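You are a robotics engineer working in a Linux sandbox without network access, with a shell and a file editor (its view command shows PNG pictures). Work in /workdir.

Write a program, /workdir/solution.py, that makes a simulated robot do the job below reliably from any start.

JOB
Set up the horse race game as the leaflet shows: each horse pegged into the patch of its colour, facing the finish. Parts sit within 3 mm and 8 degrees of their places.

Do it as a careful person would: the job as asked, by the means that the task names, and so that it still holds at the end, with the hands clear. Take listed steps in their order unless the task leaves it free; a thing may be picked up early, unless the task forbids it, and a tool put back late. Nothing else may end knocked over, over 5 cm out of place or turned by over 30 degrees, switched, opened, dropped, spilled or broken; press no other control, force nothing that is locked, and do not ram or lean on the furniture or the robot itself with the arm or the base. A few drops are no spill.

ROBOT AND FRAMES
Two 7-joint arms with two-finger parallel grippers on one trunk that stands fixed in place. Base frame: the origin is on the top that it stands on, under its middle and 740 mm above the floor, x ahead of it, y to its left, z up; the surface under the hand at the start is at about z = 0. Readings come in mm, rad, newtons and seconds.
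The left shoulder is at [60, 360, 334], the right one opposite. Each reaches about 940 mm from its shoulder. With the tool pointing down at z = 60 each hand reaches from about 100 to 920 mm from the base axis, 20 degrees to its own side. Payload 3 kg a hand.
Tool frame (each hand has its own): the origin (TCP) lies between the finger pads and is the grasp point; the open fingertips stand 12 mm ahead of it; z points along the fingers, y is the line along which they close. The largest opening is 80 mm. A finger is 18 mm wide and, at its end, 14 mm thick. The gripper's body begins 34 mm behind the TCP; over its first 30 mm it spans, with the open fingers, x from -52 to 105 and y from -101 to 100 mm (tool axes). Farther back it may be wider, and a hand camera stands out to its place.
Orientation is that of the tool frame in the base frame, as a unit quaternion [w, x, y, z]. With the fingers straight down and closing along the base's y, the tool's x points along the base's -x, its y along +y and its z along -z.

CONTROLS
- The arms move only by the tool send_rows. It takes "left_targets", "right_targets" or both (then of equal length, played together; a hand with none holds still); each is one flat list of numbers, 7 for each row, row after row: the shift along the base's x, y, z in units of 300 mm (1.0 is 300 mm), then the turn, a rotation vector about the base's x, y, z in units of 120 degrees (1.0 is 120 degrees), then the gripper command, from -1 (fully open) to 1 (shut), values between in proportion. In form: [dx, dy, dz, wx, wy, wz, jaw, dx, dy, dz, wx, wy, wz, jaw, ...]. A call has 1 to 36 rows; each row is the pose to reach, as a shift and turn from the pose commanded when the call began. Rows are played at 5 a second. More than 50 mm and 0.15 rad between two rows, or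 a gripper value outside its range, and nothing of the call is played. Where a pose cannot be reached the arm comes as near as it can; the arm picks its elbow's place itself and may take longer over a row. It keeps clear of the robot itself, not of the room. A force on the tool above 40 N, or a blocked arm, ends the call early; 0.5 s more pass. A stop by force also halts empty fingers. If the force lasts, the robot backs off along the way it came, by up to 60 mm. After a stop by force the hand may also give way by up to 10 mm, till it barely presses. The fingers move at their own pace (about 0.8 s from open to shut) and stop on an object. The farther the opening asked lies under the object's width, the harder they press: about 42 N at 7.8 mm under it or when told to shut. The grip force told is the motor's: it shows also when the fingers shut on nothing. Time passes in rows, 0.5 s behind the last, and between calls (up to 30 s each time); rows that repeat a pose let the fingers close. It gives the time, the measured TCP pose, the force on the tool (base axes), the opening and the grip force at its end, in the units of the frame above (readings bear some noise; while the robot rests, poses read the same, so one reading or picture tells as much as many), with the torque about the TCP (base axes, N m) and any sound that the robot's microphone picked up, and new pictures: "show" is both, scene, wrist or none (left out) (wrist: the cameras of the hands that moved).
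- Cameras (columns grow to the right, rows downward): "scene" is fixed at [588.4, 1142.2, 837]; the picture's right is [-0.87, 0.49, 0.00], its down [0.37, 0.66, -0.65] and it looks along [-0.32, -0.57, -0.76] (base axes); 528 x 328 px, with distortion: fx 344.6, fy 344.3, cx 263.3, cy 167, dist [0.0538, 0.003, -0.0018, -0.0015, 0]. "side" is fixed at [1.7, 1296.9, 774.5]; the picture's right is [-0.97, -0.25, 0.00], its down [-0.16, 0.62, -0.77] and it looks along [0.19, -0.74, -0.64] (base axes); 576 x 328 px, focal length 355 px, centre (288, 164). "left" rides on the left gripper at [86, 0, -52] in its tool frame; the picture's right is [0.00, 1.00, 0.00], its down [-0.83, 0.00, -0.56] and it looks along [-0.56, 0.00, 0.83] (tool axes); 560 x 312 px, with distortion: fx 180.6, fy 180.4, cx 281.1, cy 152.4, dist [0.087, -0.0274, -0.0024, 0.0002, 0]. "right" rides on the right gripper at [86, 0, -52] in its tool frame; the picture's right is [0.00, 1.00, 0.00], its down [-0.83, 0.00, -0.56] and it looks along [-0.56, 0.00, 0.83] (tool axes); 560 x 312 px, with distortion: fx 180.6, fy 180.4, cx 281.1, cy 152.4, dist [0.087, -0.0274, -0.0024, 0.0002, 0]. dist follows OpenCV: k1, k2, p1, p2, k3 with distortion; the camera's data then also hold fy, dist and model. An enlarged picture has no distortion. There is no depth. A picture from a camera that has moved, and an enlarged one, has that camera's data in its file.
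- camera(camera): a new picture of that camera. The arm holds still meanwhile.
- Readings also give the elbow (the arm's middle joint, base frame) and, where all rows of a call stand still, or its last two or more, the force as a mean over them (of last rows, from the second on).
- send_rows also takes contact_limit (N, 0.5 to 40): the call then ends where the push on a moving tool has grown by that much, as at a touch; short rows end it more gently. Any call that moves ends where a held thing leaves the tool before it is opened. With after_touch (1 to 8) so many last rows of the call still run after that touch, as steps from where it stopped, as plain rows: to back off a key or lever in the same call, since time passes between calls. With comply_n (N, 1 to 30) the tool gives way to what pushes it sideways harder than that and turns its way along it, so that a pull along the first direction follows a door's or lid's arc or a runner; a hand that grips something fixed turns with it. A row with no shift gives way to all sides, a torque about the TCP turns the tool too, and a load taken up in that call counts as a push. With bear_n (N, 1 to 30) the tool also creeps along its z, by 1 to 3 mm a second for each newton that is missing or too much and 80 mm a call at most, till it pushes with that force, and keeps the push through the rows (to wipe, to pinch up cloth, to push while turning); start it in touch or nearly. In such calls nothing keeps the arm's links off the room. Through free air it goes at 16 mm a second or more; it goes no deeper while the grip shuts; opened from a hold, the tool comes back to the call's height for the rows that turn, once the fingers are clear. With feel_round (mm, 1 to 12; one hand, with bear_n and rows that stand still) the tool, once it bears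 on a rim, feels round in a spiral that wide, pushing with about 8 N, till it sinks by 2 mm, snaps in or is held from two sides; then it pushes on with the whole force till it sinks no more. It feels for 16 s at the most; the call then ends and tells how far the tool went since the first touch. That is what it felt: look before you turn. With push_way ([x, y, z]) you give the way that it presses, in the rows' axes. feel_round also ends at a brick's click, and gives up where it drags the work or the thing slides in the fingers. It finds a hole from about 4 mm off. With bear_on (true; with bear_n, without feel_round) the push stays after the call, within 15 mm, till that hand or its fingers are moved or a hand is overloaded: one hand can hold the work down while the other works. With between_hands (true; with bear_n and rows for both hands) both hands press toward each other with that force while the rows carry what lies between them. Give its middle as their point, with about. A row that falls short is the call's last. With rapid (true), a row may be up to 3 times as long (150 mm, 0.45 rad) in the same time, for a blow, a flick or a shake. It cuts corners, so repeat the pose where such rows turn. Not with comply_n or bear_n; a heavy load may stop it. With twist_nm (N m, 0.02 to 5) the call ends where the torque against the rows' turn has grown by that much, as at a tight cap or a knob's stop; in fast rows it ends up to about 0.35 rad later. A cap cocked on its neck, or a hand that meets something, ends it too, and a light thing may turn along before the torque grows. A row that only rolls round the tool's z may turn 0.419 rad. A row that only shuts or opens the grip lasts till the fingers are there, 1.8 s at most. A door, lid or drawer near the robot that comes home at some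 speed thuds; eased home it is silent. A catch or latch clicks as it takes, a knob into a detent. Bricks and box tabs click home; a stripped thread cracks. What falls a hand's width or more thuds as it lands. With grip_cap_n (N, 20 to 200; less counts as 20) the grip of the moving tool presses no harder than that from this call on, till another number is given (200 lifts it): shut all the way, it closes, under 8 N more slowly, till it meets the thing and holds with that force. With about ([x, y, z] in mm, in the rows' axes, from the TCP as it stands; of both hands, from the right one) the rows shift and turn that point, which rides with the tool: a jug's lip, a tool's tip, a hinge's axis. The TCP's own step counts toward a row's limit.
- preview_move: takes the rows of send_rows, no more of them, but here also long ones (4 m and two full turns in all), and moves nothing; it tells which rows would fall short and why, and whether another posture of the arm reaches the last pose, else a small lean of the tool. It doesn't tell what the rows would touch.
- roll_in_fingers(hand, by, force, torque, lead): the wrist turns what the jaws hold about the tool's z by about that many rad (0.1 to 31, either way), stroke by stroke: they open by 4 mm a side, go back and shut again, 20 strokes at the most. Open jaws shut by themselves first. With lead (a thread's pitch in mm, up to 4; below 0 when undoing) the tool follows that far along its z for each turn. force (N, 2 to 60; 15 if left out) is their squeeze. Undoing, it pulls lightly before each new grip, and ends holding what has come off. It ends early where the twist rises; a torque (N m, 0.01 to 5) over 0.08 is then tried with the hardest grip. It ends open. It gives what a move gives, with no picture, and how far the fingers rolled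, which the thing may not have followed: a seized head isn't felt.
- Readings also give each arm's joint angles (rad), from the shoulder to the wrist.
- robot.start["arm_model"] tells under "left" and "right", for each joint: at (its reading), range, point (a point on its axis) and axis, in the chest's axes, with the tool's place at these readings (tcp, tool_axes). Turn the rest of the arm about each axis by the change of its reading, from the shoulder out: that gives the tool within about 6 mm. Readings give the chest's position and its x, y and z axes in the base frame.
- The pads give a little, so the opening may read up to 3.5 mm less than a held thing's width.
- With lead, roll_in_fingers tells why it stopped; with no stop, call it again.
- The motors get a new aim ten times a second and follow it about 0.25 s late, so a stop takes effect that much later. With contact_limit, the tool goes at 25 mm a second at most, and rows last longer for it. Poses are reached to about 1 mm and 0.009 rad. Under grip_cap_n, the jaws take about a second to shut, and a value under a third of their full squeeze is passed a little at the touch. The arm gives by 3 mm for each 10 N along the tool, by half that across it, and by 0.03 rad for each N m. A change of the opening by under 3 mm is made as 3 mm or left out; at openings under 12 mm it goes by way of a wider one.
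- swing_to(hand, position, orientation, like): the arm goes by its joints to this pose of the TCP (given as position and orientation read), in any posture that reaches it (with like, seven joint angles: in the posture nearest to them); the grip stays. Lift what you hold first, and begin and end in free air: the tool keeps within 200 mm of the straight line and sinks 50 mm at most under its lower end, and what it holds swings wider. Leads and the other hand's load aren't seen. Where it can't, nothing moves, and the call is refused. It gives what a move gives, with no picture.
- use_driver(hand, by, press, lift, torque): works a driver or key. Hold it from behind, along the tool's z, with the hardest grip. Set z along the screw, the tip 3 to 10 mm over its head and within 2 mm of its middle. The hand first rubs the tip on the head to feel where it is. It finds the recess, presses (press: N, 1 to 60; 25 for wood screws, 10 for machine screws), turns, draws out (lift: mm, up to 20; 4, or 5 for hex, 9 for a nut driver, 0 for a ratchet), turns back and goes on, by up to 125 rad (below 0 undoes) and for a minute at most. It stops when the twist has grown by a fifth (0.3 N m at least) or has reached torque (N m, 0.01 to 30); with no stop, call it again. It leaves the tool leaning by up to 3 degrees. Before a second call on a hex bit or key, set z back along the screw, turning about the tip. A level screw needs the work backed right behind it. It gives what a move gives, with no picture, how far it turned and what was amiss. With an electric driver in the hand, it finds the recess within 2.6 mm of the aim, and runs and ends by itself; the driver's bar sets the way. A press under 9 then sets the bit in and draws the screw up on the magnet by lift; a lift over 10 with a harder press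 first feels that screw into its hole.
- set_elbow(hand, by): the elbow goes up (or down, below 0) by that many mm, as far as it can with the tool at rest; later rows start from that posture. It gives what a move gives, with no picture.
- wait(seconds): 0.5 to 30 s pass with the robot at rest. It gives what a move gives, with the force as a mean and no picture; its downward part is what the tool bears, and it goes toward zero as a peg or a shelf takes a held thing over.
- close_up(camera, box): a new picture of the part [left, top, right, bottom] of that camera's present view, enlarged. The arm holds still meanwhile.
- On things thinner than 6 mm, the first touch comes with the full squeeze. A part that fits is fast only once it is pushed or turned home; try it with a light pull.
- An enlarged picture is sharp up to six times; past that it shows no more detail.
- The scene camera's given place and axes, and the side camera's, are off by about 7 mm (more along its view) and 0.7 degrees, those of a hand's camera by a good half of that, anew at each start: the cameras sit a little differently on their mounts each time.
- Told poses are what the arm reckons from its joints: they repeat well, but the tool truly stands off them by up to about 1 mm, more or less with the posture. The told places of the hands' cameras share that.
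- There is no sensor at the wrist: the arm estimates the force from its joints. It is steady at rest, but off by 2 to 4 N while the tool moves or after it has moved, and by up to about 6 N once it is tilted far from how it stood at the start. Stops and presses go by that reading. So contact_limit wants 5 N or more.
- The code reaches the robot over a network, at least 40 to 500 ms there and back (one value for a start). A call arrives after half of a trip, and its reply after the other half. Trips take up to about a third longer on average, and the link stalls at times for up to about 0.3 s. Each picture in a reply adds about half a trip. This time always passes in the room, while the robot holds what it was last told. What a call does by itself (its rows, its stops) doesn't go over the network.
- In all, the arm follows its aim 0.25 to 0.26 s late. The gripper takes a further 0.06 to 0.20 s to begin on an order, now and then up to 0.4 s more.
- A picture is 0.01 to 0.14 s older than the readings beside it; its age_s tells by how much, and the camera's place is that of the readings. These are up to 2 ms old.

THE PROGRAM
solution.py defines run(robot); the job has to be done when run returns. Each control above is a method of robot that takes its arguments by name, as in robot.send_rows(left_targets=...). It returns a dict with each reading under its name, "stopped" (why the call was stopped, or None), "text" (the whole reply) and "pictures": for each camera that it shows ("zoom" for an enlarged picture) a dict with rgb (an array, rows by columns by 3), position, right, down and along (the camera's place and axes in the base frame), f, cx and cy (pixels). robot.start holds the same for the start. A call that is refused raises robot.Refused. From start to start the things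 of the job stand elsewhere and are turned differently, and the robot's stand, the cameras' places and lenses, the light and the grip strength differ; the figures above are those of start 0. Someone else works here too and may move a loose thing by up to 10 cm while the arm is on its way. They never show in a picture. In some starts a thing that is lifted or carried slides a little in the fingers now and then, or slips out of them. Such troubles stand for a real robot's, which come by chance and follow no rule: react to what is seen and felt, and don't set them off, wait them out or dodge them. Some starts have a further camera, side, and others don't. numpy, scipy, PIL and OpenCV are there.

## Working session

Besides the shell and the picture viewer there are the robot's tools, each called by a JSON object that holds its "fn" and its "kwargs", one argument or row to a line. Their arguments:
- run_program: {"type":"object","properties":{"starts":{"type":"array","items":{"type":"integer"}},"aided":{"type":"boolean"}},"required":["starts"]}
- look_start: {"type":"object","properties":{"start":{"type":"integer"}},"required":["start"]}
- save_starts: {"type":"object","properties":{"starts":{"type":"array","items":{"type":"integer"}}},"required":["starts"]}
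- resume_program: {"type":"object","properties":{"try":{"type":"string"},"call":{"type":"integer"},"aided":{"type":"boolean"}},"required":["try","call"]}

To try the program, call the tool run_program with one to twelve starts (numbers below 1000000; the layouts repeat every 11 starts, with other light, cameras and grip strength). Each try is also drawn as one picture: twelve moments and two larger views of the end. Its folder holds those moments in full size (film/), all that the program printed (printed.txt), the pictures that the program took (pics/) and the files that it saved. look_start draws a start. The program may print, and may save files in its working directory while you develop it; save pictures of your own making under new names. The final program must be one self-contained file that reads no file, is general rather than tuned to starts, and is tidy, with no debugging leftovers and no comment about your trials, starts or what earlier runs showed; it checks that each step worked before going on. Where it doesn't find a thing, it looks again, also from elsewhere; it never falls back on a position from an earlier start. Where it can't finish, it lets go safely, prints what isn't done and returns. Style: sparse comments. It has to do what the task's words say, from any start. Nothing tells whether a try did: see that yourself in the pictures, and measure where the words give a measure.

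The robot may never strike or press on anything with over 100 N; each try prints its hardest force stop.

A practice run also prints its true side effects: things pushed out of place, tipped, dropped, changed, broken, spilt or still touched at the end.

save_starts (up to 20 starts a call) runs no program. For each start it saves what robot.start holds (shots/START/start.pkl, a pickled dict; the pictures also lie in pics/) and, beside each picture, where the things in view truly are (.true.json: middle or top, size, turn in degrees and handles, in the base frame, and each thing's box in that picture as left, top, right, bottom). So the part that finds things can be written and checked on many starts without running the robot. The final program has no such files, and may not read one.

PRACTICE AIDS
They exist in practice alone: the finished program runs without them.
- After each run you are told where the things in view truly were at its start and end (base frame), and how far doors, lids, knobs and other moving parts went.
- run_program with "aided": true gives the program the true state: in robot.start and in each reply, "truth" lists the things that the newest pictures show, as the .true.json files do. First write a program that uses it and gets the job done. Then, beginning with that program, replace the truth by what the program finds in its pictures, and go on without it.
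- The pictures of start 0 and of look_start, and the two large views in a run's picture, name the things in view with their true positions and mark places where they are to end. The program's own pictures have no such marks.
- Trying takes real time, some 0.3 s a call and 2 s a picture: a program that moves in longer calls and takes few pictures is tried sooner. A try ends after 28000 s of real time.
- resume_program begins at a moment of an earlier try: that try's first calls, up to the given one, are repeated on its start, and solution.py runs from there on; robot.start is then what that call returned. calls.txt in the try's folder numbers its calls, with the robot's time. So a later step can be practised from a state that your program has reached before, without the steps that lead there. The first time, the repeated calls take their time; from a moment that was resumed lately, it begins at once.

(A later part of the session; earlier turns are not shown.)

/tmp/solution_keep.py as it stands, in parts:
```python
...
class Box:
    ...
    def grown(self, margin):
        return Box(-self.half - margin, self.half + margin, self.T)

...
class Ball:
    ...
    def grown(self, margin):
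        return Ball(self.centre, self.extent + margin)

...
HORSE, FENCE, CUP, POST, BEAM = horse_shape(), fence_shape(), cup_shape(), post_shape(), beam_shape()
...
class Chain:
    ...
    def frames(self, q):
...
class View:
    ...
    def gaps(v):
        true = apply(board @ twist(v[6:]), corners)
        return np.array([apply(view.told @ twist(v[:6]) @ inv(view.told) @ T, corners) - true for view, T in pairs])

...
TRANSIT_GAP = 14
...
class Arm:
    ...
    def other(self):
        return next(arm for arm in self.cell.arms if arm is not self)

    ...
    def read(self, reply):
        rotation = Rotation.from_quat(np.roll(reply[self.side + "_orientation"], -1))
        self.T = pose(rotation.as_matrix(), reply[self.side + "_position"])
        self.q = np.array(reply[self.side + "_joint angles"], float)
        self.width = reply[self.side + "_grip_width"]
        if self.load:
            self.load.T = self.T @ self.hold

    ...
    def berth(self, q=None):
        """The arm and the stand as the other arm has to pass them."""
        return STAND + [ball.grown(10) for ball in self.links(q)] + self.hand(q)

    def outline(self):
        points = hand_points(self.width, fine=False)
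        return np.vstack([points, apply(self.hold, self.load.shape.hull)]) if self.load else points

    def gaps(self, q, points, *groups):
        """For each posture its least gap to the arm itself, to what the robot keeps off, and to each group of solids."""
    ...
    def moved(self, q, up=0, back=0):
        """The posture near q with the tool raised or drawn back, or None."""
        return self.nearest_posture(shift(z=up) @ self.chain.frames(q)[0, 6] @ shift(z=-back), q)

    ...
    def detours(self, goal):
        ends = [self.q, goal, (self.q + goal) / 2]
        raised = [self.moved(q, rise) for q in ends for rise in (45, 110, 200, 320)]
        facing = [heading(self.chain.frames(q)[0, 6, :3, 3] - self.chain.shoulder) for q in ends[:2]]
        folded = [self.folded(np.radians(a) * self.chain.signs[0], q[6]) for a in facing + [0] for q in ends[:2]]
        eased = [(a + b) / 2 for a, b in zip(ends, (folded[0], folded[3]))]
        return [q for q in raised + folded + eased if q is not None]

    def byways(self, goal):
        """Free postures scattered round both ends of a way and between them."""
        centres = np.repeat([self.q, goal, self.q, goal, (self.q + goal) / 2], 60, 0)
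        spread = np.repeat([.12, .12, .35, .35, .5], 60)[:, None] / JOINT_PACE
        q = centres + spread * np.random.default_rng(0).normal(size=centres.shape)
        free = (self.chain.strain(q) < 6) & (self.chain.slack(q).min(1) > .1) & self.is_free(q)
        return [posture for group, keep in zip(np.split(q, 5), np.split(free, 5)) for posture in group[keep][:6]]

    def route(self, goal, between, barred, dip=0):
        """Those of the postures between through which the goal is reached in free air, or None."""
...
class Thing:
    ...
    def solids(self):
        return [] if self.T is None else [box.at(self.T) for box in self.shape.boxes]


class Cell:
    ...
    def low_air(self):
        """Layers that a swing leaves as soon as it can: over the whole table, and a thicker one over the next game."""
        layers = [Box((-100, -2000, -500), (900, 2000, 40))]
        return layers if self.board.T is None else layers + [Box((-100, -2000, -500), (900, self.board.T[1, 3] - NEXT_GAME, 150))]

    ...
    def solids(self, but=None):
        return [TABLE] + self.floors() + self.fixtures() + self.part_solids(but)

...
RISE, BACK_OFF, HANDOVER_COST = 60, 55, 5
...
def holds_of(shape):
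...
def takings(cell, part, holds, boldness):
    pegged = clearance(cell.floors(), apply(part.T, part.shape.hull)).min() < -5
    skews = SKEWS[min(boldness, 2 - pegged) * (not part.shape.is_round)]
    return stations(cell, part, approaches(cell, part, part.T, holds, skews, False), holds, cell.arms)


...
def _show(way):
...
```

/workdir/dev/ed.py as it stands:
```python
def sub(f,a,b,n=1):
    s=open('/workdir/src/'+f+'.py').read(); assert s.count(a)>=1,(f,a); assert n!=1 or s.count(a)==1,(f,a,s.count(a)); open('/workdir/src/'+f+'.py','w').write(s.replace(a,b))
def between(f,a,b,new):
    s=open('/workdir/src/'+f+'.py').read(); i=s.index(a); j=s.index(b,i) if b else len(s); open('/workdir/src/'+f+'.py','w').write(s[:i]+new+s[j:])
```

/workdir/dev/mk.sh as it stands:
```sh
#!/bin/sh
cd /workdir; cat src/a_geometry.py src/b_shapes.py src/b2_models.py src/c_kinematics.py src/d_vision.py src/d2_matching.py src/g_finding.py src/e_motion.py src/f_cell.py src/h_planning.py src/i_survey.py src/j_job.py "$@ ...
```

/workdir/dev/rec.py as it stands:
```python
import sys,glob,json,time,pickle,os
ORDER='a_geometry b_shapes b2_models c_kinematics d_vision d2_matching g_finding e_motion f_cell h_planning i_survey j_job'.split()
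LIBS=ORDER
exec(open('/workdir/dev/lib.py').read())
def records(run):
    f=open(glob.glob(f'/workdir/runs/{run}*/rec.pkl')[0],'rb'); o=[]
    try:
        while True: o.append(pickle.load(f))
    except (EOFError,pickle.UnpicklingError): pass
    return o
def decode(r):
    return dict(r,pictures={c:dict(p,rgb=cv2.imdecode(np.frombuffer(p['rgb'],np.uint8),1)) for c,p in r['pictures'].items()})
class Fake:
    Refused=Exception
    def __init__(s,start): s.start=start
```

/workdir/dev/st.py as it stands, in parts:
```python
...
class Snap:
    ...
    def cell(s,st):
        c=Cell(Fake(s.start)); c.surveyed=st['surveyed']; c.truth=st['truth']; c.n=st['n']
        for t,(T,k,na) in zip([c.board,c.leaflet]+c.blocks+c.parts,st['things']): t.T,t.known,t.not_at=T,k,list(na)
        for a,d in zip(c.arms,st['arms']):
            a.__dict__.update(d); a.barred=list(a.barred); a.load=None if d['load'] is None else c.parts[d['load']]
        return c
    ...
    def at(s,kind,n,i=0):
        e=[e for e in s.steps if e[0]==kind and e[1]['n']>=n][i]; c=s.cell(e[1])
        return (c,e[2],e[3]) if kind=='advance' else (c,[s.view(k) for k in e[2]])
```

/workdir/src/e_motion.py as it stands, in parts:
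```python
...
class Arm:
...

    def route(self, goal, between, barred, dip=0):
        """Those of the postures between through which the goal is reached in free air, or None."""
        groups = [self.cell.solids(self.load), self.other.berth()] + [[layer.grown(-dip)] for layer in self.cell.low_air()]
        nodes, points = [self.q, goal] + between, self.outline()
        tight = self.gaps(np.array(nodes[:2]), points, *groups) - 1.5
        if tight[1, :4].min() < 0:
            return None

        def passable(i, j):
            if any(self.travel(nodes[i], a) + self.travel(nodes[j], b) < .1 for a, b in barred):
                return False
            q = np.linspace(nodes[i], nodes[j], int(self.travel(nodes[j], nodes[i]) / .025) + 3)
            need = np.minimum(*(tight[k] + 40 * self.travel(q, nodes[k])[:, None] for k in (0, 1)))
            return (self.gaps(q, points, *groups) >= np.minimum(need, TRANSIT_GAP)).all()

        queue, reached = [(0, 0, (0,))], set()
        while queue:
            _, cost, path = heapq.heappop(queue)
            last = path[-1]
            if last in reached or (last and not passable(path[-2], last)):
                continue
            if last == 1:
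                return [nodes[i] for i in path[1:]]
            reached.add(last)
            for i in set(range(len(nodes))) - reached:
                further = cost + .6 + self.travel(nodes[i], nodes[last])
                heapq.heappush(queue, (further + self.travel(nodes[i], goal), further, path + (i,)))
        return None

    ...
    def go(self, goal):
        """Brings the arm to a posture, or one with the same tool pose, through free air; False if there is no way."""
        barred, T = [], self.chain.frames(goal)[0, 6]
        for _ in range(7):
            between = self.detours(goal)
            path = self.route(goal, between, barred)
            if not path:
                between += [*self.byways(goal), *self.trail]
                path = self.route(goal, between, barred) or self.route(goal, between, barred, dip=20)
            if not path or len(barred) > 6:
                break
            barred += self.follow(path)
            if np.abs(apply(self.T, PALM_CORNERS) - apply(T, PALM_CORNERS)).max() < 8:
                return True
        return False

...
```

```bash
cd /workdir; grep -v "search\|tumbled\|seat \|tour\|stock" runs/054_start1439/log.txt | cut -c1-200 | head -50; python3 - <<'E'
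exec(open('/workdir/dev/st.py').read())
R=records('054_start1439')
for n in range(1,45):
    name,k,r=R[n]
    if name in('close_up',): continue
    if isinstance(r,str): print(n,name,'REFUSED',np.array(k['position']),np.array(k['like'])*10); continue
    if name=='preview_move': print(n,name,r['text'][:330]); continue
    sd=k.get('hand') or ('left' if 'left_targets' in k else 'right')
    print(n,name,sd,round(r['t']),np.array(r[sd+'_position']),r[sd+'_grip_width'],np.array(r[sd+'_joint angles'])*10)
E
```

```text
   0    0.0    0 ===  cup [158.  18.   0.]
   0    0.0    2  plan cup [118.8 229.2  25. ] 1.5 [r c0.9 tilt30 roll0 at[-0.  0. 32.] w26+14] [r c0.6 tilt30 roll0 at[-0.  0. 32.] w26+7]
   0    0.0    2   pick
   4  698.0    2     fit inspect cup 0.07 [ 2.1 -1.7 -0.  -0.   0.   0. ] yaw 0.0 tilt 0.0 
   4  698.0    2 HUNT cup
  20  724.1    6  found cup [ 46.1 232.2  11.7] tilt 87 0 
  20  724.1    9  plan cup [ 46.1 232.2  11.7] 14.9 [r c4.5 tilt30 roll3 at[-8.  0. 15.] w50+14] <meet [475. 373. 255.] w26> [l c1.8 tilt30 roll0 at[-0.  0. 32.] w26+7]
  20  724.1    9   pick
  21  730.1   19 HALT in pick the right arm has no way there
  21  730.1   27  plan cup [ 46.1 232.2  11.7] NO WAY
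  21  730.1   27 MAKE ROOM cup [ 46.1 232.2  11.7]
  21  730.1   28   hindrance []
  21  730.1   83 SHOVE cup [ 46.1 232.2  11.7] right tilt 30 [ -4.9 211.2  22.9] [108.5  18.3   0. ]
  26  766.8   83     fit inspect cup 0.70 [ 0.8  0.2 -0.5 -0.  -0.   0.2] yaw -91.8 tilt 87.0 
  31  780.2   83   shoved to [155.  250.6  11.7] 
  31  780.2   83 HUNT cup
  43  794.5   85  found cup [112.1 272.1  11.7] tilt 87 0 
  43  794.5   93  plan cup [112.1 272.1  11.7] NO WAY
  43  794.5   93 MAKE ROOM cup [112.1 272.1  11.7]
  43  794.5   94   hindrance []
  43  794.5  163 SHOVE cup [112.1 272.1  11.7] left tilt 60 [ 78.8 222.1  27.8] [55.8 42.2  0. ]
  50  839.3  163     fit inspect cup 0.65 [ 0.  -0.8 -0.3  0.  -0.  -0.2] yaw -35.7 tilt 87.1 
  55  850.9  163   shoved to [168.  314.7  11.7] 
  55  850.9  163 HUNT cup
  63  858.7  165  found cup [136.2 308.5  11.7] tilt 87 0 
  63  858.7  172  plan cup [136.2 308.5  11.7] NO WAY
  63  858.7  172 MAKE ROOM cup [136.2 308.5  11.7]
  63  858.7  174   hindrance []
  63  858.7  241 HALT in make_room there is no way to bring the cup to its place
  63  858.7  241 HUNT cup
  71  894.0  243  found cup [137.1 308.1  11.7] tilt 87 0 
  71  894.0  250  plan cup [137.1 308.1  11.7] NO WAY
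  71  894.0  250 MAKE ROOM cup [137.1 308.1  11.7]
  71  894.0  252   hindrance []
  71  894.0  318 HALT in make_room there is no way to bring the cup to its place
  71  894.0  318 HUNT cup
  79  930.1  334  found cup [132.2 308.7   6.6] tilt 88 3 
  79  930.1  342  plan cup [132.2 308.7   6.6] NO WAY
  79  930.1  342 MAKE ROOM cup [132.2 308.7   6.6]
  79  930.1  343   hindrance []
  79  930.1  404 HALT in make_room there is no way to bring the cup to its place
  79  930.1  404 end
1 send_rows right 696 [117.8 229.4 212.3] 39.9 [ 3.7  3.8 10.7 23.4  0.9  2.2 -8.3]
2 swing_to right 698 [119.2 229.5 102. ] 39.9 [ 6.7  6.1  7.3 23.1 -0.4 -0.1 -8.3]
3 preview_move every row is in reach
5 swing_to right 702 [132.2 173.2 219.6] 39.9 [10.2  0.8  4.1 23.3 -0.3  6.2 -8.2]
6 swing_to right 704 [431.1 -40.2 313.4] 39.9 [ 5.2 -1.8  2.  23.4 -0.2  9.3 -8.2]
7 swing_to right 707 [ 475.2 -359.3  401.2] 39.9 [ 0.2 -4.5 -0.1 23.5 -0.  12.4 -8.3]
8 swing_to right 710 [540.5  -7.8 401.1] 39.9 [  4.2   1.3   2.6  17.3  -1.5  13.1 -21. ]
9 swing_to right 713 [329.1 328.9 325. ] 39.9 [  9.1   7.    4.6  11.2  -3.   13.8 -33.9]
14 swing_to right 717 [459.4 130.3 324.8] 39.9 [  8.    4.3   1.   14.6  -0.1  15.  -30.3]
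19 swing_to right 724 [199.8  29.2 324.7] 39.9 [10.6 -4.   1.6 25.   0.8 10.4 -4.1]
21 send_rows right 730 [199.8  29.2 324.7] 63.8 [10.6 -4.   1.6 25.   0.8 10.4 -4.1]
22 send_rows right 762 [199.8  29.2 324.7] 0.0 [10.6 -4.   1.6 25.   0.8 10.4 -4.1]
23 swing_to right 765 [ -5.4 211.  193.1] 0.0 [  6.7   3.6   8.8  23.4 -11.7   1.4   8.3]
24 swing_to right 767 [ -5.4 211.6  83.6] 0.0 [ 12.7   5.6   2.5  20.9 -19.7  -0.1  16.9]
25 preview_move every row is in reach
27 send_rows right 770 [ -3.7 211.8  33.4] 0.0 [ 10.6   7.3   4.7  20.4 -21.4   1.3  17.2]
28 send_rows right 772 [ -4.7 211.2  22.6] 0.0 [  9.9   7.8   5.4  20.4 -21.5   1.9  16.8]
29 send_rows right 778 [104.2 229.6  22.6] 0.0 [  9.2   8.1   4.   19.3 -21.1   0.   15. ]
30 send_rows right 779 [ 99.7 229.2  22.5] 0.0 [  9.2   8.1   4.1  19.4 -21.1   0.1  15.1]
31 send_rows right 780 [ 99.5 229.   82.9] 0.0 [ 11.6   6.1   1.3  20.4 -17.8  -1.7  13.3]
32 swing_to right 783 [563.2 -10.8 300. ] 0.0 [ 6.1  0.8  0.3 21.9 -8.8  5.3 13.3]
33 swing_to right 785 [ 475.2 -360.1  401.5] 0.0 [-0.1 -4.5  0.1 23.5  0.1 12.3 13.3]
34 swing_to right 789 [329.8 151.  324.6] 0.0 [10.7  1.   0.2 19.7 -0.1 10.8 -4.8]
39 swing_to right 794 [330.2 250.4 325. ] 0.0 [ 10.2   5.6   1.6  12.6   0.1  15.5 -27.7]
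44 swing_to right 829 [ 474.7 -360.2  401.4] 0.0 [  0.3  -4.5  -0.2  23.5  -0.1  12.4 -27.6]
```

```bash
cd /workdir; cat > /tmp/e.py <<'E'
exec(open('/workdir/dev/ed.py').read())
sub('e_motion','''    def route(self, goal, between, barred, dip=0):
        """Those of the postures between through which the goal is reached in free air, or None."""
        groups = [self.cell.solids(self.load), self.other.berth()] + [[layer.grown(-dip)] for layer in self.cell.low_air()]
        nodes, points = [self.q, goal] + between, self.outline()
''','''    def route(self, goal, between, barred, narrow=False):
        """Those of the postures between through which the goal is reached in free air, or None.

        A narrow route may dip into the low air and pass close by the robot's own parts.
        """
        groups = [self.cell.solids(self.load), self.other.berth()] + [[layer.grown(-20 * narrow)] for layer in self.cell.low_air()]
        nodes, points, most = [self.q, goal] + between, self.outline(), np.full(len(groups) + 2, TRANSIT_GAP)
        if narrow:
            most[[0, 1, 3]] = 3, 2, 6
''')
sub('e_motion','np.minimum(need, TRANSIT_GAP)','np.minimum(need, most)')
sub('e_motion','barred, dip=20)','barred, narrow=True)')
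E
python3 /tmp/e.py; cat > /tmp/l.py <<'E'
exec(open('/workdir/dev/st.py').read())
S0=Snap('048_start1439')
for run,n in (('054_start1439',20),('049_start1549',369)):
    S=Snap(run)
    if run.startswith('054'): S.start=S0.start
    c,name,slot=S.at('advance',n)
    cup=[p for p in c.parts if p.shape is CUP][0]
    for st in takings(c,cup,holds_of(CUP),2):
        a=st.arm; q0=[x.q for x in c.arms]; a.other.q=a.other.rest; a.other.T=a.other.chain.frames(a.other.rest)[0,6]; a.width=st.opening
        g=a.moved(st.q,RISE); t=time.process_time()
        bt=a.detours(g)+a.byways(g)
        res=[a.route(g,bt,[]),a.route(g,bt,[],True)]
        groups=[c.solids(None),a.other.berth()]
        print(run,_show((0,[st])),g*10,a.gaps(g,a.outline(),*groups),len(bt),[p and len(p) for p in res],round(time.process_time()-t))
        for x,q in zip(c.arms,q0): x.q=q
E
python3 /tmp/l.py
```

```text
054_start1439 0.0 [r c4.5 tilt30 roll3 at[-8.  0. 15.] w50+14] [  9.1   6.4   5.4  21.  -18.6   1.4  15.8] [[167.2   7.7  25.   25. ]] 43 [None, 2] 4
054_start1439 0.0 [r c3.4 tilt30 roll3 at[-13.   0.  15.] w50+14] [  9.1   6.3   5.3  21.1 -18.5   1.3  15.8] [[167.   10.2  25.   25. ]] 46 [3, 1] 2
049_start1549 0.0 [l c4.6 tilt33 roll-0 at[ 7.  0. -2.] w22+14] [  3.   12.2  14.6  28.9 -13.4  17.3   4.3] [[ 7.7 16.9 25.  21.9]] 38 [None, None] 16
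049_start1549 0.0 [l c4.9 tilt33 roll0 at[-7.  0. -2.] w22+14] [  3.   12.2  14.6  28.9 -13.4  17.3 -27.1] [[ 7.7 17.  25.  21.4]] 38 [None, None] 19
049_start1549 0.0 [r c4.9 tilt15 roll3 at[-8.  0. 15.] w50+14] [ 18.4   6.6  -3.   18.  -26.4  -4.9  -7.9] [[143.8  25.   25.   25. ]] 41 [2, 2] 2
049_start1549 0.0 [l c5.0 tilt15 roll3 at[-8.  0. 15.] w50+14] [ 18.7   2.7  -2.1  26.8 -28.3  -4.7 -29.2] [[72.1 -2.8 25.   2.4]] 36 [None, None] 0
049_start1549 0.0 [r c4.4 tilt15 roll3 at[-13.   0.  15.] w50+14] [ 18.4   6.5  -3.   18.  -26.4  -4.9  -7.9] [[143.4  25.   25.   25. ]] 41 [2, 2] 2
```

```bash
cd /workdir; ls; ls runs | tail -8; wc -l src/*; cat dev/mk.sh; cat dev/mkresume.py
```

```text
dev
pics
runs
shots
solution.py
src
src_bak1
src_bak10
src_bak11
src_bak12
src_bak13
src_bak14
src_bak15
src_bak16
src_bak2
src_bak3
src_bak4
src_bak5
src_bak6
src_bak7
src_bak8
src_bak9
start0
050_start1439
051_start1439
051_start1540
051_start1547
051_start1549
052_start1439
053_start1439
054_start1439
   147 src/a_geometry.py
   140 src/b2_models.py
   157 src/b_shapes.py
   117 src/c_kinematics.py
   111 src/d2_matching.py
   163 src/d_vision.py
   313 src/e_motion.py
   137 src/f_cell.py
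   123 src/g_finding.py
   343 src/h_planning.py
   271 src/i_survey.py
   391 src/j_job.py
  2413 total
#!/bin/sh
cd /workdir; cat src/a_geometry.py src/b_shapes.py src/b2_models.py src/c_kinematics.py src/d_vision.py src/d2_matching.py src/g_finding.py src/e_motion.py src/f_cell.py src/h_planning.py src/i_survey.py src/j_job.py "$@" > solution.py
# usage: mkresume.py RUN N  -> solution.py that restores the cell as it was at the first advance after log call N and fills that slot
exec(open('/workdir/dev/st.py').read())
import base64,subprocess
S=Snap(sys.argv[1]); e=[e for e in S.steps if e[0]=='advance' and e[1]['n']>=int(sys.argv[2])][0]; st=e[1]
for d in st['arms']: d['barred']=[]
start={k:v for k,v in S.start.items() if k not in('pictures','truth')}
casts={s:colour_cast(S.start['pictures'][s]['rgb']) for s in('left','right')}
blob=base64.b64encode(pickle.dumps((st,start,casts,e[2],e[3]))).decode()
open('/tmp/res.py','w').write(f'''
import base64
_st,_start,_casts,_name,_slot=pickle.loads(base64.b64decode("{blob}"))
def _run(R):
    pics={{c:R.robot.camera(camera=c)['pictures'][c] for c in('scene','left','right')}}
    R.start={{**_start,**R.robot.wait(seconds=.5),'pictures':pics}}
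    c=Cell(R); c.surveyed=True
    for t,(T,k,na) in zip([c.board,c.leaflet]+c.blocks+c.parts,_st['things']): t.T,t.known,t.not_at=T,k,list(na)
    for a,d in zip(c.arms,_st['arms']): a.mount,a.rest,a.reluctance,a.cast=d['mount'],d['rest'],d['reluctance'],_casts[a.side]
    fill(c,_name,_slot)
    print(_name,c.is_filled(_name,_slot))
''')
subprocess.run('sh dev/mk.sh dev/wrap.py /tmp/res.py',shell=True,cwd='/workdir'); print(st['n'],e[2])
```

```bash
cd /workdir; cat src/e_motion.py; awk 'length>132{print FILENAME": "FNR}' src/*.py
```

```text
# ---------------------------------------------------------------- moving an arm

JOINT_PACE = np.array([1, 1, 1, 1, .7, .7, .5])
TRANSIT_GAP = 14


class Halt(Exception):
    """A step did not work out."""


class Refusal(Halt):
    """The robot would not make a move."""


class Stuck(Halt):
    """There is no step to take."""


class Lost(Stuck):
    """A part is nowhere to be seen."""


class Arm:
    def __init__(self, cell, side):
        self.cell, self.side = cell, side
        self.chain = Chain(cell.robot.start, side)
        self.lens = cell.robot.start["pictures"][side]
        self.cast, self.mount = colour_cast(self.lens["rgb"]), EYE
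        self.load = self.hold = self.grasp = None
        self.opening, self.reluctance, self.barred, self.is_gauged = 80.0, 0, [], False
        self.read(cell.robot.start)
        self.rest, self.trail = self.q, deque(maxlen=12)

    @property
    def other(self):
        return next(arm for arm in self.cell.arms if arm is not self)

    @property
    def is_parked(self):
        return self.travel(self.rest) < .2

    def read(self, reply):
        rotation = Rotation.from_quat(np.roll(reply[self.side + "_orientation"], -1))
        self.T = pose(rotation.as_matrix(), reply[self.side + "_position"])
        self.q = np.array(reply[self.side + "_joint angles"], float)
        self.width = reply[self.side + "_grip_width"]
        if self.load:
            self.load.T = self.T @ self.hold

    def take(self, part, hold):
        self.load, self.hold, self.grasp, part.rivals = part, hold, hold, []

    def held(self):
        return Hold(self.hold, self.width + 1, 0)

    def links(self, q=None):
        centres = self.chain.balls(self.chain.frames(self.q if q is None else q))[0]
        return [Ball(centre, radius) for centre, radius in zip(centres, BALLS[:, 4])]

    def hand(self, q=None):
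        T = self.T if q is None else self.chain.frames(q)[0, 6]
        return [box.at(T) for box in PALM + fingers(self.width)]

    def body(self):
        return self.links() + self.hand()

    def berth(self, q=None):
        """The arm and the stand as the other arm has to pass them."""
        return STAND + [ball.grown(10) for ball in self.links(q)] + self.hand(q)

    def outline(self):
        points = hand_points(self.width, fine=False)
        return np.vstack([points, apply(self.hold, self.load.shape.hull)]) if self.load else points

    def gaps(self, q, points, *groups):
        """For each posture its least gap to the arm itself, to what the robot keeps off, and to each group of solids."""
        frames = self.chain.frames(q)
        balls, X, radii = self.chain.balls(frames), apply(frames[:, 6], points), BALLS[:, 4]
        own = [np.linalg.norm(X - balls[:, i, None], axis=-1) - radii[i] for i in range(WRIST - 1)]
        own += [np.linalg.norm(balls[:, WRIST:] - balls[:, i, None], axis=-1) - radii[i] - radii[WRIST:] for i in range(ELBOW)]
        others = [[clearance(solids, X[:, :count]), clearance(solids, balls[:, UPPER_ARM:], 95) - radii[UPPER_ARM:]]
                  for solids, count in [(KEEP_OFF, HAND_COUNT)] + [(solids, None) for solids in groups]]
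        return np.column_stack([np.hstack(gaps).min(1) for gaps in [own] + others])

    def room(self, q, points, solids):
        return self.gaps(q, points, solids).min(1)

    def is_free(self, q):
        """Which postures are well up in free air while the other arm rests."""
        solids = self.cell.solids(self.load) + self.other.berth(self.other.rest) + self.cell.low_air()
        return self.room(q, self.outline(), solids) > TRANSIT_GAP + 6

    def travel(self, q, start=None):
        return np.abs((q - (self.q if start is None else start)) * JOINT_PACE).max(-1)

    def nearest_posture(self, T, like):
        options = self.chain.postures(T[None])[0]
        distance = np.nan_to_num(np.linalg.norm(options - like, axis=1), nan=np.inf)
        return options[distance.argmin()] if distance.min() < 2 else None

    def moved(self, q, up=0, back=0):
        """The posture near q with the tool raised or drawn back, or None."""
        return self.nearest_posture(shift(z=up) @ self.chain.frames(q)[0, 6] @ shift(z=-back), q)

    def folded(self, first, last):
        return np.array([first, -.45, 0, 2.35, 0, 1.24, last])

    def detours(self, goal):
        ends = [self.q, goal, (self.q + goal) / 2]
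        raised = [self.moved(q, rise) for q in ends for rise in (45, 110, 200, 320)]
        facing = [heading(self.chain.frames(q)[0, 6, :3, 3] - self.chain.shoulder) for q in ends[:2]]
        folded = [self.folded(np.radians(a) * self.chain.signs[0], q[6]) for a in facing + [0] for q in ends[:2]]
        eased = [(a + b) / 2 for a, b in zip(ends, (folded[0], folded[3]))]
        return [q for q in raised + folded + eased if q is not None]

    def byways(self, goal):
        """Free postures scattered round both ends of a way and between them."""
        centres = np.repeat([self.q, goal, self.q, goal, (self.q + goal) / 2], 60, 0)
        spread = np.repeat([.12, .12, .35, .35, .5], 60)[:, None] / JOINT_PACE
        q = centres + spread * np.random.default_rng(0).normal(size=centres.shape)
        free = (self.chain.strain(q) < 6) & (self.chain.slack(q).min(1) > .1) & self.is_free(q)
        return [posture for group, keep in zip(np.split(q, 5), np.split(free, 5)) for posture in group[keep][:6]]

    def route(self, goal, between, barred, narrow=False):
        """Those of the postures between through which the goal is reached in free air, or None.

        A narrow route may dip into the low air and pass close by the robot's own parts.
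        """
        groups = [self.cell.solids(self.load), self.other.berth()] + [[layer.grown(-20 * narrow)] for layer in self.cell.low_air()]
        nodes, points, most = [self.q, goal] + between, self.outline(), np.full(len(groups) + 2, TRANSIT_GAP)
        if narrow:
            most[[0, 1, 3]] = 3, 2, 6
        tight = self.gaps(np.array(nodes[:2]), points, *groups) - 1.5
        if tight[1, :4].min() < 0:
            return None

        def passable(i, j):
            if any(self.travel(nodes[i], a) + self.travel(nodes[j], b) < .1 for a, b in barred):
                return False
            q = np.linspace(nodes[i], nodes[j], int(self.travel(nodes[j], nodes[i]) / .025) + 3)
            need = np.minimum(*(tight[k] + 40 * self.travel(q, nodes[k])[:, None] for k in (0, 1)))
            return (self.gaps(q, points, *groups) >= np.minimum(need, most)).all()

        queue, reached = [(0, 0, (0,))], set()
        while queue:
            _, cost, path = heapq.heappop(queue)
            last = path[-1]
            if last in reached or (last and not passable(path[-2], last)):
                continue
            if last == 1:
                return [nodes[i] for i in path[1:]]
            reached.add(last)
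            for i in set(range(len(nodes))) - reached:
                further = cost + .6 + self.travel(nodes[i], nodes[last])
                heapq.heappush(queue, (further + self.travel(nodes[i], goal), further, path + (i,)))
        return None

    def legs(self, start, end):
        """Splits a swing so that the tool keeps near the straight line in each leg."""
        track = self.chain.frames(np.linspace(start, end, 9))[:, 6, :3, 3]
        bow = np.linalg.norm(track - np.linspace(track[0], track[-1], 9), axis=1).max()
        if bow < 130 and track[:, 2].min() > min(track[0, 2], track[-1, 2]) - 30:
            return [end]
        return self.legs(start, (start + end) / 2) + self.legs((start + end) / 2, end)

    def trace(self, q):
        """Rows along the track that the tool takes in a swing."""
        track = self.chain.frames(np.linspace(self.q, q, 200))[:, 6]
        steps = np.array([untwist(step) for step in inv(track[:-1]) @ track[1:]])
        length = np.cumsum(np.maximum(np.linalg.norm(steps[:, :3], axis=1) / 36, np.linalg.norm(steps[:, 3:], axis=1) / .11))
        marks = np.linspace(0, length[-1], int(length[-1]) + 2)[1:37]
        return self.rows(track[1:][np.searchsorted(length, marks - 1e-9)])

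    def swing(self, q):
        """Goes to a posture by the joints, or by rows where the robot won't swing; False if it will do neither."""
        T = self.chain.frames(q)[0, 6]
        try:
            reply = self.cell.call("swing_to", hand=self.side, position=T[:3, 3].tolist(), like=q.tolist(),
                                   orientation=np.roll(Rotation.from_matrix(T[:3, :3]).as_quat(), 1).tolist())
        except Refusal:
            rows = self.trace(q)
            if not self.reaches(rows):
                return False
            reply = self.cell.call("send_rows", **rows)
        self.trail.append(self.q)
        self.check(reply)
        return True

    def follow(self, path):
        """Swings through postures till the arm has strayed from them; gives a stretch that was refused, if any."""
        for goal in path:
            start = self.q
            for q in self.legs(start, goal):
                if not self.swing(q):
                    return [(start, goal), (self.q, goal)]
                if self.travel(q) > .2:
                    return []
        return []

    def go(self, goal):
        """Brings the arm to a posture, or one with the same tool pose, through free air; False if there is no way."""
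        barred, T = [], self.chain.frames(goal)[0, 6]
        for _ in range(7):
            between = self.detours(goal)
            path = self.route(goal, between, barred)
            if not path:
                between += [*self.byways(goal), *self.trail]
                path = self.route(goal, between, barred) or self.route(goal, between, barred, narrow=True)
            if not path or len(barred) > 6:
                break
            barred += self.follow(path)
            if np.abs(apply(self.T, PALM_CORNERS) - apply(T, PALM_CORNERS)).max() < 8:
                return True
        return False

    def rows(self, poses):
        moves = (poses[:, :3, 3] - self.T[:3, 3]) / 300
        spins = Rotation.from_matrix(poses[:, :3, :3] @ self.T[:3, :3].T).as_rotvec() / np.radians(120)
        return {self.side + "_targets": np.c_[moves, spins, np.full(len(poses), 1 - self.opening / 40)].ravel().tolist()}

    def line(self, goals, step):
        poses = [self.T]
        for goal in goals:
            start, change = poses[-1], untwist(inv(poses[-1]) @ goal)
            count = int(max(np.linalg.norm(change[:3]) / step, np.linalg.norm(change[3:]) / .1)) + 1
            poses += [start @ twist(change * k / count) for k in range(1, count + 1)]
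        return self.rows(np.array(poses[1:37]))

    def reaches(self, rows):
        return "fall short" not in self.cell.robot.preview_move(**rows)["text"]

    def slide(self, *goals, step=25, **options):
        """Moves the tool in straight lines; True if it was stopped on the way."""
        reply = self.cell.call("send_rows", **self.line(goals, step), **options)
        self.check(reply, may_stop=True)
        return bool(reply["stopped"])

    def feel_down(self):
        """Bears down lightly and feels round for a hole."""
        rows = self.rows(np.array([self.T] * 2))
        self.check(self.cell.call("send_rows", **rows, bear_n=10, feel_round=3, push_way=[0, 0, -1]), may_stop=True)

    def rise(self, height):
        self.slide(shift(z=min(height, 12)) @ self.T, shift(z=height) @ self.T)

    def grip(self, opening):
        self.opening = float(opening)
        self.cell.call("send_rows", **{self.side + "_targets": [0] * 6 + [1 - self.opening / 40]})

    def check(self, reply, may_stop=False):
        if self.load and self.width < 3:
            part, self.load = self.load, None
            part.known = False
            raise Halt(f"the {part.name} slipped out")
        if reply["stopped"] and not may_stop:
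            raise Halt(f"the {self.side} arm was stopped")

    def choose_rest(self):
        """Folded, and turned as far outwards as the room allows."""
        outward = np.sign(self.chain.shoulder[1]) * self.chain.signs[0]
        options = np.array([self.folded(outward * a, -.8) for a in np.radians([-20, 0, 20, 45, 70, 90])])
        free = self.room(options, hand_points(80, fine=False), self.cell.bounds()) > 20
        self.rest = options[np.flatnonzero(free).max(initial=0)]

    def park(self):
        return self.is_parked or self.go(self.rest)

    def approach(self, q, up=0, back=0):
        """Goes to above or behind a posture, which is barred from then on if there is no way right up to it."""
        goal = self.moved(q, up, back)
        if goal is None or not self.go(goal) or not self.reaches(self.line(self.chain.frames(q)[:, 6], 25)):
            self.barred.append(q)
            raise Halt(f"the {self.side} arm has no way there")

    def free_postures(self, poses, before, things, robot):
        """For each tool pose the easiest posture that is clear there and at the pose before it, and its cost."""
        options, earlier = self.chain.postures(poses), self.chain.postures(before)
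        strain, hand = np.maximum(self.chain.strain(options), self.chain.strain(earlier)), hand_points(20, fine=False)
        strain[self.travel(options, earlier) > .7] = np.inf
        strain[clearance(KEEP_OFF, apply(np.stack([poses, before], 1), hand)).min((1, 2)) < 4] = np.inf
        for barred in self.barred:
            strain[self.travel(options, barred) < .2] = np.inf
            strain[np.linalg.norm((poses - self.chain.frames(barred)[0, 6])[:, :3, 3], axis=1) < 80] += 2.5
        q, cost = options[:, 0].copy(), np.full(len(poses), np.inf)
        for choice in strain.argsort(1).T[[0, 3, 7, 11, 15, 20, 26]]:
            rows = np.flatnonzero(strain[np.arange(len(poses)), choice] < np.minimum(cost, 14))
            if len(rows):
                there, above = options[rows, choice[rows]], earlier[rows, choice[rows]]
                gap = np.min([self.room(there, hand[:0], things), self.room(there, hand, robot),
                              self.room(above, hand, things + robot)], 0)
                trial = strain[rows, choice[rows]] + 2 * crowding(gap * .4, 1.6)
                better = rows[trial < cost[rows]]
                q[better], cost[better] = options[better, choice[better]], trial[trial < cost[rows]]
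        return q, cost

    def best_postures(self, poses):
        """For each tool pose the easiest posture and its cost."""
        q = self.chain.postures(poses)
        cost = self.chain.strain(q) + .35 * np.nan_to_num(self.travel(q))
        return q[np.arange(len(q)), cost.argmin(1)], cost.min(1)

    def look(self, points, zoom=None):
        """A picture of the hand's camera that takes in these points."""
        d = apply(inv(self.T @ CAMERA @ self.mount), points)
        ray = d[:, :2] / np.maximum(d[:, 2:], 1)
        ray *= 1 + .06 * dot(ray, ray).clip(0, 1.5)[:, None]
        uv = ray * self.lens["f"] + [self.lens["cx"], self.lens["cy"]]
        view = View(self.cell.photograph(self.side, uv.min(0) - 4, uv.max(0) + 4, zoom), self.cast, self.mount)
        hand = [box.at(view.tool) for box in PALM[:3] + fingers(self.width)]
        view.blockers = hand + self.links()[:WRIST] + self.other.body() + STAND
        return view
```

```bash
cd /workdir; python3 dev/mkresume.py 048_start1439 370; tail -20 solution.py | cut -c1-200
```

```text
372 cup
    def gauging(a,v,**k): sup.clear(); held[:]=[a.grasp]
    hook('gauge',gauging,gauged)
    hook('check_seat',lambda *a:sup.clear(),lambda r,c,p,seat,v:log('    seat',p.name,r,p.T is seat,' '.join(f'{s:.2f}' for s in sup),tr(names[p.shape],apply(seat,p.shape.centre))))
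    hook('right_way_up',None,lambda r,sh,T,v,b:r is not T and depth[-1:]!=['search'] and log('    FLIP',names[sh],depth[-1:],apply(T,sh.centre),r[:3,2]))
    hook('advance'); hook('get_ready'); hook('hindrance',None,lambda r,*a:log('  hindrance',[p.name for p in r]))
    hook('review',lambda c:log('REVIEW')); hook('set_aside',lambda *a:log('SET ASIDE'))
    hook('make_room',lambda c,p,g:log('MAKE ROOM',p.name,p.centre))
    hook('shove',lambda c,p,s:log('SHOVE',p.name,p.centre,s.arm.side,f'tilt {angle(s.T[:3,2],-Z_AXIS):.0f}',s.T[:3,3],s.closing[:3,3]),lambda r,c,p,s:log('  shoved to',p.centre,tr(p.name,p.centre)))
    _run(R); log('end')

import base64
_st,_start,_casts,_name,_slot=pickle.loads(base64.b64decode("gASVuSEAAAAAAAAofZQojAFulE10AYwIc3VydmV5ZWSUiIwFdHJ1dGiUXZSMBnRoaW5nc5RdlCiMFm51bXB5Ll9jb3JlLm11bHRpYXJyYXmUjAxfcmVjb25zdHJ1Y3SUk5SMBW51bXB
def _run(R):
    pics={c:R.robot.camera(camera=c)['pictures'][c] for c in('scene','left','right')}
    R.start={**_start,**R.robot.wait(seconds=.5),'pictures':pics}
    c=Cell(R); c.surveyed=True
    for t,(T,k,na) in zip([c.board,c.leaflet]+c.blocks+c.parts,_st['things']): t.T,t.known,t.not_at=T,k,list(na)
    for a,d in zip(c.arms,_st['arms']): a.mount,a.rest,a.reluctance,a.cast=d['mount'],d['rest'],d['reluctance'],_casts[a.side]
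    fill(c,_name,_slot)
    print(_name,c.is_filled(_name,_slot))
```

{"fn": "resume_program", "kwargs": {
  "try": "048_start1439",
  "call": 376
}}

```text
start 1439: the program ran to its end; ended at 1297 s after 261 calls; force stops 0; side effects: none; picture: runs/055_start1439/film.png
truly, at the start (base frame, mm): race track board middle [339.0, 478.0, 11.0], turned -93.0 degrees; red horse middle [150.0, 493.0, 25.0], turned 53.0 degrees; blue horse middle [302.0, 939.0, 25.0], turned -119.0 degrees; yellow horse middle [130.0, 827.0, 25.0], turned -157.0 degrees; purple horse middle [93.0, 645.0, 25.0], turned -3.0 degrees; orange horse middle [466.0, 715.0, 25.0], turned 111.0 degrees; black horse middle [554.0, 812.0, 25.0], turned 54.0 degrees; white fence middle [225.0, 202.0, 30.0], turned -90.0 degrees; white fence middle [270.0, 202.0, 30.0], turned -90.0 degrees; white fence middle [566.0, 179.0, 20.0], turned -141.0 degrees; white fence middle [360.0, 202.0, 30.0], turned -90.0 degrees; striped post middle [415.0, 250.0, 58.0], turned -90.0 degrees; striped post middle [415.0, 202.0, 58.0], turned -90.0 degrees; little gold cup middle [119.0, 229.0, 25.0], turned 120.0 degrees; finish beam middle [389.0, 87.0, 13.0], turned -88.0 degrees; vanilla ring donut middle [399.0, 14.0, 18.0], turned -82.0 degrees
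truly, at the end (base frame, mm): race track board middle [338.0, 476.0, 11.0], turned -93.0 degrees; red horse middle [434.0, 604.0, 37.0], turned -92.0 degrees; blue horse middle [396.0, 542.0, 37.0], turned -93.0 degrees; yellow horse middle [362.0, 607.0, 37.0], turned -93.0 degrees; purple horse middle [324.0, 545.0, 37.0], turned -92.0 degrees; orange horse middle [291.0, 611.0, 37.0], turned -93.0 degrees; black horse middle [252.0, 549.0, 37.0], turned -93.0 degrees; white fence middle [221.0, 586.0, 32.0], turned 87.0 degrees; white fence middle [253.0, 915.0, 5.0], turned -141.0 degrees; white fence middle [459.0, 447.0, 32.0], turned 87.0 degrees; white fence middle [465.0, 575.0, 32.0], turned -93.0 degrees; striped post middle [415.0, 250.0, 58.0], turned -90.0 degrees; striped post middle [415.0, 202.0, 58.0], turned -90.0 degrees; little gold cup middle [419.0, -44.0, 17.0], turned 47.0 degrees; finish beam middle [389.0, 87.0, 13.0], turned -88.0 degrees; vanilla ring donut middle [381.0, -84.0, 18.0], turned -95.0 degrees
Setback: the cup slipped out
Setback: there is no way to bring the cup to its place
Setback: there is no way to bring the cup to its place
Setback: there is no way to bring the cup to its place
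cup False
```

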